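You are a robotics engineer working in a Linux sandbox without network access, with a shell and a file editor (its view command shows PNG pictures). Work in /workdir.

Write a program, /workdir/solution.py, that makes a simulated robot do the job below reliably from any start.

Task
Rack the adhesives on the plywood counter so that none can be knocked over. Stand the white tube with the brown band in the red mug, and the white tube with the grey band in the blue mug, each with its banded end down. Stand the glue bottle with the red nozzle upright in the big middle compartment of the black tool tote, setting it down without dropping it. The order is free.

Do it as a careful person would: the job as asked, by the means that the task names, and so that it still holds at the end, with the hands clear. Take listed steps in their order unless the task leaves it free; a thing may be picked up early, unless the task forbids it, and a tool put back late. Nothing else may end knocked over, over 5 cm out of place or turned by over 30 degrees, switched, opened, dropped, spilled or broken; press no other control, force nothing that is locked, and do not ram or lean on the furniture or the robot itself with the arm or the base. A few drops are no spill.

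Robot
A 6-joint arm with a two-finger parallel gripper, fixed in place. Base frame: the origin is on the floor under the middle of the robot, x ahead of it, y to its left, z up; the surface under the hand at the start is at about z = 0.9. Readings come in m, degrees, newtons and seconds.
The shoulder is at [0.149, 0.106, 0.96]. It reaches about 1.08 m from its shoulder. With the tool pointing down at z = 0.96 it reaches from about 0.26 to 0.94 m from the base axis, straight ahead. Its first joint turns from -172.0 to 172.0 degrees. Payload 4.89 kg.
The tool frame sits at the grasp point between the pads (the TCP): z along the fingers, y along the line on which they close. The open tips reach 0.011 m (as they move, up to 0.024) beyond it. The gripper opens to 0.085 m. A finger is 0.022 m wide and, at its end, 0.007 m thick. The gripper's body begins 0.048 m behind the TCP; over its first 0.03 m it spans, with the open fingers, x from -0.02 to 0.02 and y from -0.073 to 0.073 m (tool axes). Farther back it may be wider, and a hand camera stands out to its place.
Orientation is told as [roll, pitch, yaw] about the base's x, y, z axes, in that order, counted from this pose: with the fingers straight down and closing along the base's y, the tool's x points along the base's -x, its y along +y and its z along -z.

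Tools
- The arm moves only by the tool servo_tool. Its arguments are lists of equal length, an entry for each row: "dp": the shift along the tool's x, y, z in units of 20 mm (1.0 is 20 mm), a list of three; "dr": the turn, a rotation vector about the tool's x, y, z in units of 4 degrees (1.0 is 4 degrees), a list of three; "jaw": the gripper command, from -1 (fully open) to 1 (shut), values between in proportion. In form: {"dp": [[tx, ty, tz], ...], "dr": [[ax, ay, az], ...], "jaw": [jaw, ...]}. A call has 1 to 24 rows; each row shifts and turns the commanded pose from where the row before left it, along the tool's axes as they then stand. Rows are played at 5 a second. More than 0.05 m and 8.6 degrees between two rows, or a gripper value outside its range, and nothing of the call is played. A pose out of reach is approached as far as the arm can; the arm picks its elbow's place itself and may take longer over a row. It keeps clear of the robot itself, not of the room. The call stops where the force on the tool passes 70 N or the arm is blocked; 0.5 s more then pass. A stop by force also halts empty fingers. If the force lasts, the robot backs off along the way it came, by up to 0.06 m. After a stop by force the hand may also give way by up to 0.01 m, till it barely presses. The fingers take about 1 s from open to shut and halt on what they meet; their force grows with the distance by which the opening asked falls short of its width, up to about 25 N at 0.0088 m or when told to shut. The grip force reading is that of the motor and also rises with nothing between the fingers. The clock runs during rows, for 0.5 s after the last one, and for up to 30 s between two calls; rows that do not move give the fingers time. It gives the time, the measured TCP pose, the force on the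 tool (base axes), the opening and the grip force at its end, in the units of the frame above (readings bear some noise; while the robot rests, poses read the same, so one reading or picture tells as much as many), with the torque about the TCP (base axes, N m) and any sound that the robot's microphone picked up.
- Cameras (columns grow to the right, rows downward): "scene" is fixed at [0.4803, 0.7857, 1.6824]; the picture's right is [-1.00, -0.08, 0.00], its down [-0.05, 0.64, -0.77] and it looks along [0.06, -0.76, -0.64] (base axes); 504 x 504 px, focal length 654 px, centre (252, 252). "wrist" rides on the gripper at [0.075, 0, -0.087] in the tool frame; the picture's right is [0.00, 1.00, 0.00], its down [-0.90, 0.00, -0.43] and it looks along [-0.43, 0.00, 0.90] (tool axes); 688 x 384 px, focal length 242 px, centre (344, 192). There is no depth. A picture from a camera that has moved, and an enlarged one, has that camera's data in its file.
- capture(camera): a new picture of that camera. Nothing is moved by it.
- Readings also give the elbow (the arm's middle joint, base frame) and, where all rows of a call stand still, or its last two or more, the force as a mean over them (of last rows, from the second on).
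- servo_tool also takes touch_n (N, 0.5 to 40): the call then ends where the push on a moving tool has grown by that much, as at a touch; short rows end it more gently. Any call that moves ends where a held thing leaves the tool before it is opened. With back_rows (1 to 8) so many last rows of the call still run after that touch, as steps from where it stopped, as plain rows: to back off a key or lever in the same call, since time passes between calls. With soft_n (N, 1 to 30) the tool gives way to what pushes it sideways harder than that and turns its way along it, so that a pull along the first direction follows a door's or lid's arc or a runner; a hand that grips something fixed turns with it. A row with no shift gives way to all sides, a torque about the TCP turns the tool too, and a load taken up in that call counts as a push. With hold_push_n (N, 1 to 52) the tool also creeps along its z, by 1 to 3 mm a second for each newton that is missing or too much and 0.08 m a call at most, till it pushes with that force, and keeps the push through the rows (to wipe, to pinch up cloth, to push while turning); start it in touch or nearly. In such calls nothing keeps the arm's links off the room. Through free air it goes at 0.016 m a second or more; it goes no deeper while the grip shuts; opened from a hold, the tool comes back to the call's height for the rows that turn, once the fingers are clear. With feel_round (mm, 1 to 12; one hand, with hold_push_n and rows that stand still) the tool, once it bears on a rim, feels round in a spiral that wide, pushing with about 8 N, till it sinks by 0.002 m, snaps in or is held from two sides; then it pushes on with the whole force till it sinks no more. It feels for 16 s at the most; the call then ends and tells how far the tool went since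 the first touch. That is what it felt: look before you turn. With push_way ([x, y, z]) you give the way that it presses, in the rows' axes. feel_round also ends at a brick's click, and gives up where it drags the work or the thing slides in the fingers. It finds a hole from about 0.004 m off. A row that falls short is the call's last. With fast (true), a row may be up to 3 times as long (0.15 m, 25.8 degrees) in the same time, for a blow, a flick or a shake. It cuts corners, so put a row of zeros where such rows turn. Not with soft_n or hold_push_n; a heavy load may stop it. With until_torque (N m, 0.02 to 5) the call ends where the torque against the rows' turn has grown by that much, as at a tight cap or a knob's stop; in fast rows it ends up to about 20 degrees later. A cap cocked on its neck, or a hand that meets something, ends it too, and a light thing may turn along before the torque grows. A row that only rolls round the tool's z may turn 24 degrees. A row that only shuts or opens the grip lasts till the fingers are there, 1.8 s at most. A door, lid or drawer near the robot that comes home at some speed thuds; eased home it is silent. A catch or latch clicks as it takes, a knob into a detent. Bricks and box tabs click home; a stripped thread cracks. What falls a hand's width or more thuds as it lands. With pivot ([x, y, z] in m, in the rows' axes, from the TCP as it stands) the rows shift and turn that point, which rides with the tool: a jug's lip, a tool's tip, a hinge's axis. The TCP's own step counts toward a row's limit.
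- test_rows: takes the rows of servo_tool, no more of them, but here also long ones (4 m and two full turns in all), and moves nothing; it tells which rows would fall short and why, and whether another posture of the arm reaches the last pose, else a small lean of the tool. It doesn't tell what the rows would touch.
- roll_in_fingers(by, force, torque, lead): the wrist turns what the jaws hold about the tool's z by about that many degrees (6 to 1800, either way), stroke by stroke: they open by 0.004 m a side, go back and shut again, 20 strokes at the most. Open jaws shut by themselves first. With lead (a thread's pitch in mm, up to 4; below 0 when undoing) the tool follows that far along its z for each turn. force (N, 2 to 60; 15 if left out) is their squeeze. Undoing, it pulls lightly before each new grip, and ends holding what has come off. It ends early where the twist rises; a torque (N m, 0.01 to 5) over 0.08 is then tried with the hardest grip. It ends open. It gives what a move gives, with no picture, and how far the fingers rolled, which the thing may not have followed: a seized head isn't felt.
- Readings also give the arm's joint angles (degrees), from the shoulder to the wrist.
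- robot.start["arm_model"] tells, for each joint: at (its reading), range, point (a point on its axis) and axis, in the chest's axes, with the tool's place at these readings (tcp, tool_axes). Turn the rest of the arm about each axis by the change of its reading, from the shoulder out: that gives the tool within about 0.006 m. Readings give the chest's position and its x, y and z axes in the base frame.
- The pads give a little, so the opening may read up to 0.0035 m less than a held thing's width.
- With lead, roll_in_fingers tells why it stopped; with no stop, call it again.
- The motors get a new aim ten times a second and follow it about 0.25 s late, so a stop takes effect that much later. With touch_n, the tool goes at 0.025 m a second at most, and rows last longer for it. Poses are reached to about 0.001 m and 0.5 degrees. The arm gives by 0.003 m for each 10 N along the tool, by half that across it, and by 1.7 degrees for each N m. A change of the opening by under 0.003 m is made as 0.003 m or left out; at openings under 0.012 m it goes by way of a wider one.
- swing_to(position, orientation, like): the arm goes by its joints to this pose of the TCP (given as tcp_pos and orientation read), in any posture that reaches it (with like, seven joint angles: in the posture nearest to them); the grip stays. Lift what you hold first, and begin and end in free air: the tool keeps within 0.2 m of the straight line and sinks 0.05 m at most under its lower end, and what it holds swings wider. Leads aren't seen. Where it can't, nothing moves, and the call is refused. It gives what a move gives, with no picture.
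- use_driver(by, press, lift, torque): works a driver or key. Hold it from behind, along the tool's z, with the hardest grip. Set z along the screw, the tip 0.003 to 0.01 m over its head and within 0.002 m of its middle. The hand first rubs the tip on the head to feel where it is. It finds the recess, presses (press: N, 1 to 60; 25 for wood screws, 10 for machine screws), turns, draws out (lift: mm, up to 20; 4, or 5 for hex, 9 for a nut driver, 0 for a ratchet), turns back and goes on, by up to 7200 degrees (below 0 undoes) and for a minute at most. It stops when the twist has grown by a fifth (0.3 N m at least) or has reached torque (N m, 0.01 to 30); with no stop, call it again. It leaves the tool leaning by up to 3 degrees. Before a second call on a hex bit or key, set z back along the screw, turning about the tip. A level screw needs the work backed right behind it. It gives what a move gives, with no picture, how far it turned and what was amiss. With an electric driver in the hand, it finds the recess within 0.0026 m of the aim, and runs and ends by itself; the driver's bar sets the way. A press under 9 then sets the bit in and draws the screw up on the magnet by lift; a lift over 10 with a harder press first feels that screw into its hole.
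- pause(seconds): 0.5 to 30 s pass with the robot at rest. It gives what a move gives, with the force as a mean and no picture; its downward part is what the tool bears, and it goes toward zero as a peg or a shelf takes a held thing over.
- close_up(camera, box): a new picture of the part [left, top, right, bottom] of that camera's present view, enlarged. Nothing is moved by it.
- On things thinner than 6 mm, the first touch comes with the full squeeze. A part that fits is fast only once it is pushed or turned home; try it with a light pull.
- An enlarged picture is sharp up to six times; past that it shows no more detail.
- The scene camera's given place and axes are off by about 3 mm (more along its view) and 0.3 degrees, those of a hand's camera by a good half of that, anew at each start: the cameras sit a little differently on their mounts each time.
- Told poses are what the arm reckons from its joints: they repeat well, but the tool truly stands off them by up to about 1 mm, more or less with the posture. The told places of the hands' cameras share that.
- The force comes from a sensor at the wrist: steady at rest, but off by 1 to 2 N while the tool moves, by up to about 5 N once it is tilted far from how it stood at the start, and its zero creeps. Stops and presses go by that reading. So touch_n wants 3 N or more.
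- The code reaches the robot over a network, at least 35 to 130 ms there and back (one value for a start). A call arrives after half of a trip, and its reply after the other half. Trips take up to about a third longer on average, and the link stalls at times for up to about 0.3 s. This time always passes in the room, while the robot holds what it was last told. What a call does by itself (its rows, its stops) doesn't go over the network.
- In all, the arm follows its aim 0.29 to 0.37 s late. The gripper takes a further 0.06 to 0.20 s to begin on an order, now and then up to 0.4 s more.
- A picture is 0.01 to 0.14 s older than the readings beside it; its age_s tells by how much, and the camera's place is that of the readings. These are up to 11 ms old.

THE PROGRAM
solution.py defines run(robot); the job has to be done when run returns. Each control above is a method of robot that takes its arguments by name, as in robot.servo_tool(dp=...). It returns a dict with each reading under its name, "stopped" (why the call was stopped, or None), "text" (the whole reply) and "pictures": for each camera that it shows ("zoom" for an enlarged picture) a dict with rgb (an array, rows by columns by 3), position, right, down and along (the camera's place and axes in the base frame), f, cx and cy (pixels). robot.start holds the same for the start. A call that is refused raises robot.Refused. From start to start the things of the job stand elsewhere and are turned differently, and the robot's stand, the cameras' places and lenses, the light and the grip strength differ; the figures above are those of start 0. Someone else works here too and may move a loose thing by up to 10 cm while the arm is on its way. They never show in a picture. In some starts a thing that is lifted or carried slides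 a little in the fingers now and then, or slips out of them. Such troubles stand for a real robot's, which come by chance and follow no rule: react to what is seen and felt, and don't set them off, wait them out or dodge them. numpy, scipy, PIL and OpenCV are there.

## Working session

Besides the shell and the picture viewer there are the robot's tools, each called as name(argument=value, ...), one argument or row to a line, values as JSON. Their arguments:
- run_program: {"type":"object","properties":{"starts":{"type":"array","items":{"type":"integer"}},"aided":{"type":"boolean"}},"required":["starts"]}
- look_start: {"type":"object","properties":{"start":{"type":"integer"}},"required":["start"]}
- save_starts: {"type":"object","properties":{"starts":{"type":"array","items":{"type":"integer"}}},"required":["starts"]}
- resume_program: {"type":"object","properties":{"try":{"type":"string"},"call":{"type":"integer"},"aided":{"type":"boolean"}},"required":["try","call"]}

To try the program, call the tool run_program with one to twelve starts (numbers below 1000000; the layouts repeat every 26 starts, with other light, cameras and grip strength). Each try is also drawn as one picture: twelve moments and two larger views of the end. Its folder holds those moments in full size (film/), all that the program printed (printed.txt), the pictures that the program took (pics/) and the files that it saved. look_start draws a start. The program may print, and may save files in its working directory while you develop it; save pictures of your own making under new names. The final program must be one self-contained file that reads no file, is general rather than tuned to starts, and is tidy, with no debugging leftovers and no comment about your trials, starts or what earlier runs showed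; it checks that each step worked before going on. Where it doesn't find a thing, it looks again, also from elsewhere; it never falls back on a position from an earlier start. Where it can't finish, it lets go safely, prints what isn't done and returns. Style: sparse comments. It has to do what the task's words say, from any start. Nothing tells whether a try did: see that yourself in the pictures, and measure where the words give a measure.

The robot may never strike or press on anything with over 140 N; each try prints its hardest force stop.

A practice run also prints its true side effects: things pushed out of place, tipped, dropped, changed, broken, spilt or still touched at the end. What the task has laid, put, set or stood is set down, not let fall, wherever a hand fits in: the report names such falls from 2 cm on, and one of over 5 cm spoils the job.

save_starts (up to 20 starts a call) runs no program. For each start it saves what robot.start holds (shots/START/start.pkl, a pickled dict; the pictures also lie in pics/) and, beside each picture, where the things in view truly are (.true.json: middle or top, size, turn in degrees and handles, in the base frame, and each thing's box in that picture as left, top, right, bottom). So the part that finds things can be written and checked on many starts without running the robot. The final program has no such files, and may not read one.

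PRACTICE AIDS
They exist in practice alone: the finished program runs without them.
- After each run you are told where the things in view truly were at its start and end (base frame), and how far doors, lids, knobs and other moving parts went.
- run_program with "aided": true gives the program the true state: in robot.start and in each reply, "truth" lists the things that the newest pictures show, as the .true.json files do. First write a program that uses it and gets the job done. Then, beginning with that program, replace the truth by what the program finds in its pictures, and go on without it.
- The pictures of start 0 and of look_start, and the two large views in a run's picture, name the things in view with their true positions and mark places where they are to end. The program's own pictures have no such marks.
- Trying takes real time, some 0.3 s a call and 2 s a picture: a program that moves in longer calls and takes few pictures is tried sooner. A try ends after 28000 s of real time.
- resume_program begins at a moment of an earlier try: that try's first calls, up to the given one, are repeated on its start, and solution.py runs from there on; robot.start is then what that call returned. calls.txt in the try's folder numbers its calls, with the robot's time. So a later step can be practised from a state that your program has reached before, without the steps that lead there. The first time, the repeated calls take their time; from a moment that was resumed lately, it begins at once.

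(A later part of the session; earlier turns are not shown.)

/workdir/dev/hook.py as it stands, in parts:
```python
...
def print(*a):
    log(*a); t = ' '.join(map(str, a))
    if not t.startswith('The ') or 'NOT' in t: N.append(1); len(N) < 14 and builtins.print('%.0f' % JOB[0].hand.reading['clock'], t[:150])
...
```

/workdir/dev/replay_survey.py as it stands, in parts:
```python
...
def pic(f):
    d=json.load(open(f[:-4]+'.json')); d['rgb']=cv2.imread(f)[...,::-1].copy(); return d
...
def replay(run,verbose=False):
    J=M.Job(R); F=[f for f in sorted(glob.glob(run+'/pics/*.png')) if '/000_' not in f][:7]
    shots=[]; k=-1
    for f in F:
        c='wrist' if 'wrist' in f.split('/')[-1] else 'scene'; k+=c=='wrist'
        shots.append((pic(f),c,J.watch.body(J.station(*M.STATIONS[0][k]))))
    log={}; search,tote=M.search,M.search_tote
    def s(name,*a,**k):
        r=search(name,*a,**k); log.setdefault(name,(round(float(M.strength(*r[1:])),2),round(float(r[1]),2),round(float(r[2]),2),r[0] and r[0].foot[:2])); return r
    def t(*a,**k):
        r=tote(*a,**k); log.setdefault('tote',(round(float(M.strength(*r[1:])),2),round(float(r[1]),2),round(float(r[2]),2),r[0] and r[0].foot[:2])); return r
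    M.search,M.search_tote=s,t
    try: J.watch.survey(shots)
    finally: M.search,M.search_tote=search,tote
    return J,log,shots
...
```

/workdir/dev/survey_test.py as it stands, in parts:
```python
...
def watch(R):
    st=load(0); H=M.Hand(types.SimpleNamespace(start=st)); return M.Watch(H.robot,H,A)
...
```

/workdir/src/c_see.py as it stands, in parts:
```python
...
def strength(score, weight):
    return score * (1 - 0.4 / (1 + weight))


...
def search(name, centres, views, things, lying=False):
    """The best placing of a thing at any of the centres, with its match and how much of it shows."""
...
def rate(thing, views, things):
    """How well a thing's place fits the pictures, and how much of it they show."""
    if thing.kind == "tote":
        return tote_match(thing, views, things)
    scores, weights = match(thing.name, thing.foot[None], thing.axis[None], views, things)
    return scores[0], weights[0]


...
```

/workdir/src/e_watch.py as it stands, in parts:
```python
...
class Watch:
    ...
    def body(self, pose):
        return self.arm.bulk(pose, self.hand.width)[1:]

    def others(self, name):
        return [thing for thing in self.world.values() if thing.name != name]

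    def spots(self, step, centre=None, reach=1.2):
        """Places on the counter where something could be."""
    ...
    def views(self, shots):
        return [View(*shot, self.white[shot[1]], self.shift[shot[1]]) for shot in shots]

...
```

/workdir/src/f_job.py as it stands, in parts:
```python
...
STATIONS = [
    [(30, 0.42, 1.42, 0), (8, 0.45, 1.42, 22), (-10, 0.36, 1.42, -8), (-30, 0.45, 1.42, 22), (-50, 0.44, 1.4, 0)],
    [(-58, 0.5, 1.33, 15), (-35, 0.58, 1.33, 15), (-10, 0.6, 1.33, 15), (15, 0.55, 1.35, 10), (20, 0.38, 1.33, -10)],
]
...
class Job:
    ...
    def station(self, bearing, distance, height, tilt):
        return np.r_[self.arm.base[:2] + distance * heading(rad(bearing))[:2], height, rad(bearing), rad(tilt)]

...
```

View /workdir/dev/a.png

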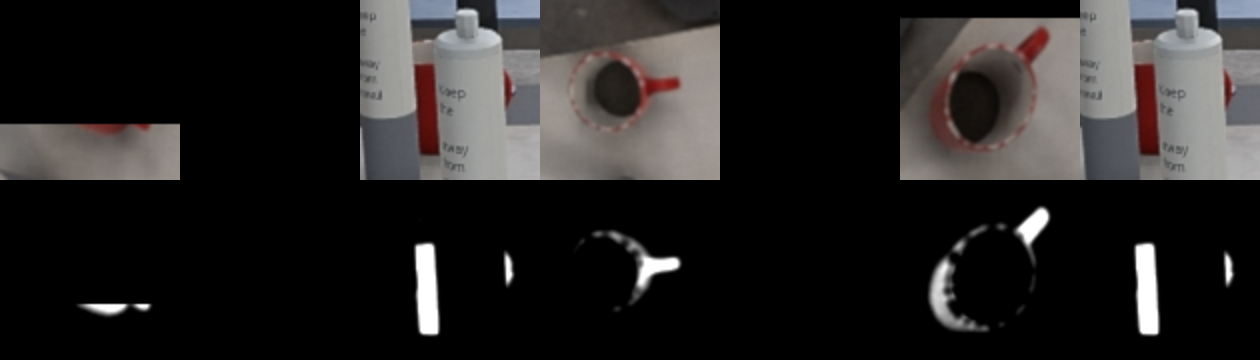

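```bash
cd /workdir && sed -n 108,215p src/c_see.py; python - <<'E'
import sys; sys.path.insert(0,'dev')
from replay_survey import *
run='/workdir/runs/039_start640253'
J,log,shots=replay(run)
F=[f for f in sorted(glob.glob(run+'/pics/*.png')) if '/000_' not in f][7:14]
S=[];k=-1
for f in F:
    c='wrist' if 'wrist' in f.split('/')[-1] else 'scene'; k+=c=='wrist'
    S.append((pic(f),c,J.watch.body(J.station(*M.STATIONS[1][k]))))
V=J.watch.views(S); O=J.watch.others('red mug')
r=M.search('red mug',J.watch.spots(0.01),V,O); print(r[0].foot,r[1:],M.strength(*r[1:]))
for v in V: print(v.camera,np.array(M.rate(r[0],[v],O)))
V1=J.watch.views(shots)
r=M.search('red mug',J.watch.spots(0.01),V1,O); print('round 1 with the others known',r[0].foot,r[1:],M.strength(*r[1:]))
E
```

```text
    labels = cv2.connectedComponents(cv2.morphologyEx(cells, cv2.MORPH_OPEN, np.ones((5, 5))))[1].ravel()
    patch = spots[labels == 1 + np.argmax(np.bincount(labels, minlength=2)[1:])]
    patch = patch if len(patch) > 300 else spots
    return cv2.convexHull(cv2.boxPoints(cv2.minAreaRect(patch[:, :2].astype(np.float32))))[:, 0]


def on_surface(eye, feet, axes, rows):
    """Points (height, radius, angle) on round things, the angle counted from the side facing the eye."""
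    feet, axes = feet[..., None, :], axes[..., None, :]
    front = eye - feet
    front = unit(front - (front * axes).sum(-1, keepdims=True) * axes)
    height, radius, angle = (column[:, None] for column in np.asarray(rows).T)
    return feet + height * axes + radius * (np.cos(angle) * front + np.sin(angle) * np.cross(axes, front))


def band_probes(band):
    """Places on a band, and places just off it."""
    _, lo, hi, r0, r1 = band
    levels = [(lo + t * (hi - lo), r0 + t * (r1 - r0)) for t in (0.2, 0.5, 0.8)]
    angles = rad([-48, -22, 0, 22, 48])
    inside = [(h, r, a) for h, r in levels for a in (angles if r0 > 0.02 else angles[1:4])]
    outside = [(h, r + 0.008, a) for h, r in levels for a in rad([-90, 90])]
    outside += [(h, r, a) for h, r in ((lo - 0.014, r0 + 0.004), (hi + 0.014, r1 - 0.003)) for a in angles[::2]]
    return inside, outside


def match(name, feet, axes, views, things):
    """How well each placing fits the pictures (0 to 1), and how much of it they show."""
    total, weight = np.zeros(len(feet)), np.zeros(len(feet))
    for view in views:
        distance = norm(view.position - feet)
        across = norm(np.cross(view.position - feet, axes))
        white = 1.0
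        if KINDS[name] in WHITE_PARTS:
            rows = [(h, 0.02, 0) for h in np.linspace(*WHITE_PARTS[KINDS[name]], 4)]
            points = on_surface(view.position, feet, axes, rows)
            pale = view.sample(view.maps["pale"], view.project(points))
            white = 1 - 0.8 * ((1 - pale) * view.clear(points, things)).mean(-1)
        for band in BANDS[name]:
            colour, lo, hi, radius, _ = band
            inside, outside = band_probes(band)
            points = on_surface(view.position, feet, axes, inside + outside)
            pixels, count = view.project(points), len(inside)
            value = view.sample(view.maps[colour], pixels)
            shown = view.clear(points, things) * (1 - view.sample(view.maps["black"], pixels))
            means = [(value * shown)[:, part].sum(-1) / np.maximum(shown[:, part].sum(-1), 0.5)
                     for part in (slice(count), slice(count, None))]
            thickness = (hi - lo) * view.f * np.maximum(across - radius, 0) / distance ** 2
            share = shown[:, :count].mean(-1) * ramp(thickness, 1, 7) * min(radius / 0.02, 1)
            total += share * (means[0] - means[1]) * white
            weight += share
    return total / (weight + 0.1), weight


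def placings(name, centres, yaws):
    """Feet and axes for a thing whose first band is at each of the centres: upright, or lying along each yaw."""
    if yaws is None:
        return centres, np.tile(UP, (len(centres), 1))
    _, lo, hi, radius, _ = BANDS[name][0]
    axes = np.tile(heading(yaws), (len(centres), 1))
    return np.repeat(centres, len(yaws), 0) + radius * UP - (lo + hi) / 2 * axes, axes


def centre_of(thing):
    """The place on the counter under a thing's first band."""
    _, lo, hi, _, _ = BANDS[thing.name][0]
    return np.append((thing.foot + (lo + hi) / 2 * thing.axis)[:2], COUNTER)


def grid(centre, reach, step):
    offsets = np.arange(-reach, reach + step / 2, step)
    return np.array(centre) + [(x, y, 0) for x in offsets for y in offsets]


def strength(score, weight):
    return score * (1 - 0.4 / (1 + weight))


def best_placing(name, feet, axes, views, things):
    parts = [match(name, feet[k:k + 500], axes[k:k + 500], views, things) for k in range(0, len(feet), 500)]
    scores, weights = np.concatenate(parts, 1)
    k = np.argmax(strength(scores, weights))
    return Thing(name, feet[k], axes[k]), scores[k], weights[k]


def polish(thing, views, things, reach=0.012):
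    """The best placing close to a given one."""
    if thing.upright:
        feet, axes = placings(thing.name, grid(thing.foot, reach, 0.003), None)
    else:
        yaws = np.arctan2(thing.axis[1], thing.axis[0]) + rad(np.arange(-12, 13, 4))
        feet, axes = placings(thing.name, grid(centre_of(thing), reach, 0.004), yaws)
    return best_placing(thing.name, feet, axes, views, things)


def flipped(thing):
    """A lying thing turned end for end about its first band."""
    _, lo, hi, _, _ = BANDS[thing.name][0]
    return Thing(thing.name, thing.foot + (lo + hi) * thing.axis, -thing.axis)


def shading(thing, views, things):
    """How much the light varies across a thing's white part; on bare counter it doesn't."""
    radius = SHAPES[thing.kind][0][2] + 0.004
    rows = [(h, radius, a) for h in np.linspace(*WHITE_PARTS[thing.kind], 8) for a in rad(np.arange(-90, 91, 15))]
    spreads = []
    for view in views:
        points = on_surface(view.position, thing.foot, thing.axis, rows).reshape(8, -1, 3)
[ 0.357 -0.163  0.9  ] (np.float64(0.8946646970385945), np.float64(1.7999999999999998)) 0.7668554546045095
wrist [0. 0.]
wrist [0. 0.]
scene [0.8 0.4]
wrist [0. 0.]
wrist [0. 0.]
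wrist [0.818 1.   ]
scene [0.8 0.4]
round 1 with the others known [ 0.36  -0.163  0.9  ] (np.float64(0.5572521289838576), np.float64(2.188163415758488)) 0.487337001518375
```

```bash
cd /workdir && cmp solution.py dev/final_v4.py && cmp solution.py runs/039_start635119/solution.py && echo same; awk 'length>120' solution.py | wc -l; grep -n -E "open\(|pickle|truth|print\(|imwrite|^\s*#|  # " solution.py; python -m pyflakes solution.py 2>&1 | head -3; echo; for d in runs/*; do if grep -q -E "NOT|Starting over" $d/printed.txt 2>/dev/null; then echo "$d aid=$(grep -c truth $d/solution.py) over=$(grep -c 'Starting over' $d/printed.txt) $(grep NOT $d/printed.txt | tr '\n' ' ')"; fi; done; ls runs | cut -d_ -f1 | uniq -c | tr '\n' ' '
```

```text
same
0
18:# Round things as stacks of (from, to, radius) along their axis.
29:# The tote in its own frame, x from the low end to the handle's end.
41:# The robot's own mast and the head on it: place and radius.
461:# Coloured zones: colour, from, to, radius at either end.
1193:# Two rounds of places to look from: bearing, distance from the arm's base, height and tilt.
1561:                print(f"Starting over: {trouble}.")
1571:        print(f"The {name} is {'' if name in job.racked else 'NOT '}in the {home}.")
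python3.13: No module named pyflakes

runs/010_start22 aid=0 over=0 359 The grey tube is NOT in the blue mug. 
runs/010_start23 aid=0 over=0 539 The grey tube is NOT in the blue mug. 
runs/014_start1 aid=0 over=1 
runs/014_start4 aid=0 over=1 
runs/015_start10 aid=0 over=1 
runs/015_start6 aid=0 over=1 
runs/015_start7 aid=0 over=1 
runs/015_start8 aid=0 over=6 210 The glue bottle is NOT in the tote. 
runs/015_start9 aid=0 over=1 
runs/016_start12 aid=0 over=1 328 The brown tube is NOT in the red mug. 
runs/016_start13 aid=0 over=1 241 The brown tube is NOT in the red mug. 
runs/016_start14 aid=0 over=2 
runs/016_start15 aid=0 over=1 
runs/016_start16 aid=0 over=1 
runs/016_start17 aid=0 over=6 481 The brown tube is NOT in the red mug. 
runs/017_start18 aid=0 over=2 248 The glue bottle is NOT in the tote. 
runs/017_start19 aid=0 over=2 
runs/017_start20 aid=0 over=1 
runs/017_start22 aid=0 over=1 
runs/017_start23 aid=0 over=2 
runs/018_start19 aid=0 over=1 
runs/018_start23 aid=0 over=1 
runs/018_start24 aid=0 over=1 
runs/019_start14 aid=0 over=2 
runs/019_start17 aid=0 over=1 
runs/019_start25 aid=0 over=5 315 The grey tube is NOT in the blue mug. 
runs/019_start3 aid=0 over=1 
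runs/019_start8 aid=0 over=1 307 The brown tube is NOT in the red mug. 
runs/020_start1 aid=0 over=1 
runs/020_start14 aid=0 over=1 
runs/020_start25 aid=0 over=1 
runs/020_start5 aid=0 over=1 
runs/022_start543 aid=0 over=20 The brown tube is NOT in the red mug. The grey tube is NOT in the blue mug. The glue bottle is NOT in the tote. 
runs/028_start545 aid=0 over=20 The brown tube is NOT in the red mug. The grey tube is NOT in the blue mug. The glue bottle is NOT in the tote. 
      1 003       1 004       1 005       2 006       8 007      12 008       2 009      12 010       1 011       1 012      12 013       6 014       6 015       6 016       6 017       4 018       5 019       4 020      12 021      12 022       2 027      12 028       1 030       7 036      12 037      12 038      12 039 
```

```bash
cd /workdir && ls -d runs/009* runs/010* runs/011* runs/012* runs/013* | sed 's/runs\///' | tr '\n' ' '; echo; for d in runs/009* runs/010*; do echo "$(basename $d) calls=$(wc -l < $d/calls.txt) $(grep -i -E 'force|stop|block|miss|isn|NOT|troub|again' $d/printed.txt | cut -c1-90 | sort -k2 | uniq -f1 | head -3 | tr '\n' '|')"; done; ls runs/010_start22/film | tail -3; python - <<'E'
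import glob,cv2,numpy as np
T=[]
for d in sorted(glob.glob('/workdir/runs/009*')+glob.glob('/workdir/runs/010*')):
    im=cv2.imread(d+'/film.png')[400:600,1020:1220]; im=cv2.resize(im,(260,260)); cv2.putText(im,d.split('/')[-1].replace('_start',' '),(4,18),0,.6,(0,255,255),2); T.append(im)
while len(T)%5: T.append(0*T[0])
cv2.imwrite('/workdir/dev/a.png',np.vstack([np.hstack(T[k:k+5]) for k in range(0,len(T),5)]))
E
```

```text
009_start20 009_start21 010_start104 010_start105 010_start106 010_start107 010_start108 010_start109 010_start110 010_start111 010_start22 010_start23 010_start24 010_start25 011_start104 012_start0 013_start104 013_start107 013_start112 013_start113 013_start114 013_start115 013_start116 013_start117 013_start118 013_start119 013_start22 013_start23 
009_start20 calls=94 
009_start21 calls=93 
010_start104 calls=33 76 Trouble: the grey tube isn't where it was|56 Trouble: the grip missed the grey tube|Refused: row 1 steps farther than a row can; nothing moved|
010_start105 calls=94 
010_start106 calls=96 
010_start107 calls=218 191 Trouble: the grip missed the grey tube|Refused: row 1 steps farther than a row can; nothing moved|
010_start108 calls=93 
010_start109 calls=92 
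010_start110 calls=98 
010_start111 calls=94 
010_start22 calls=206 359 The grey tube is NOT in the blue mug.|159 Trouble: the grip missed the grey tube|
010_start23 calls=438 539 The grey tube is NOT in the blue mug.|165 Trouble: the grey tube doesn't stay put|
010_start24 calls=89 
010_start25 calls=92 
09_302s.png
10_338s.png
11_359s.png
```

View /workdir/dev/a.png

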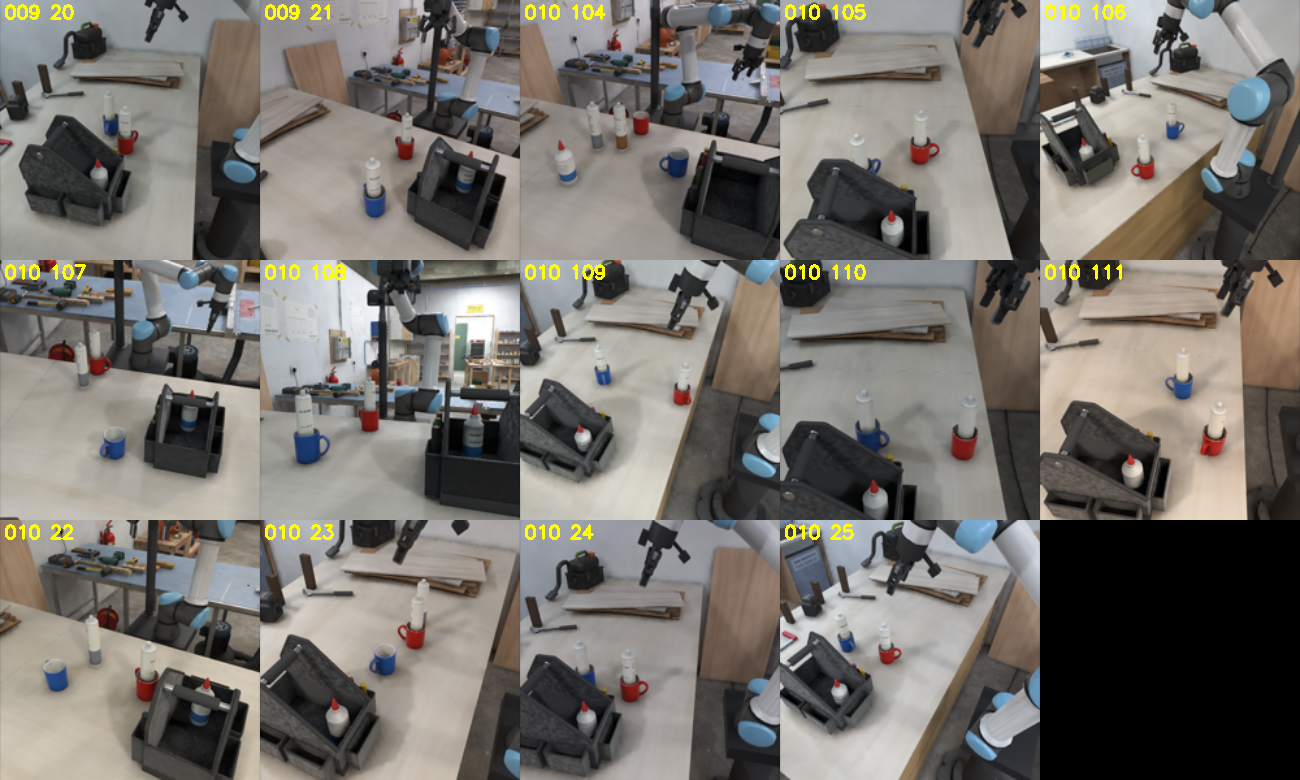

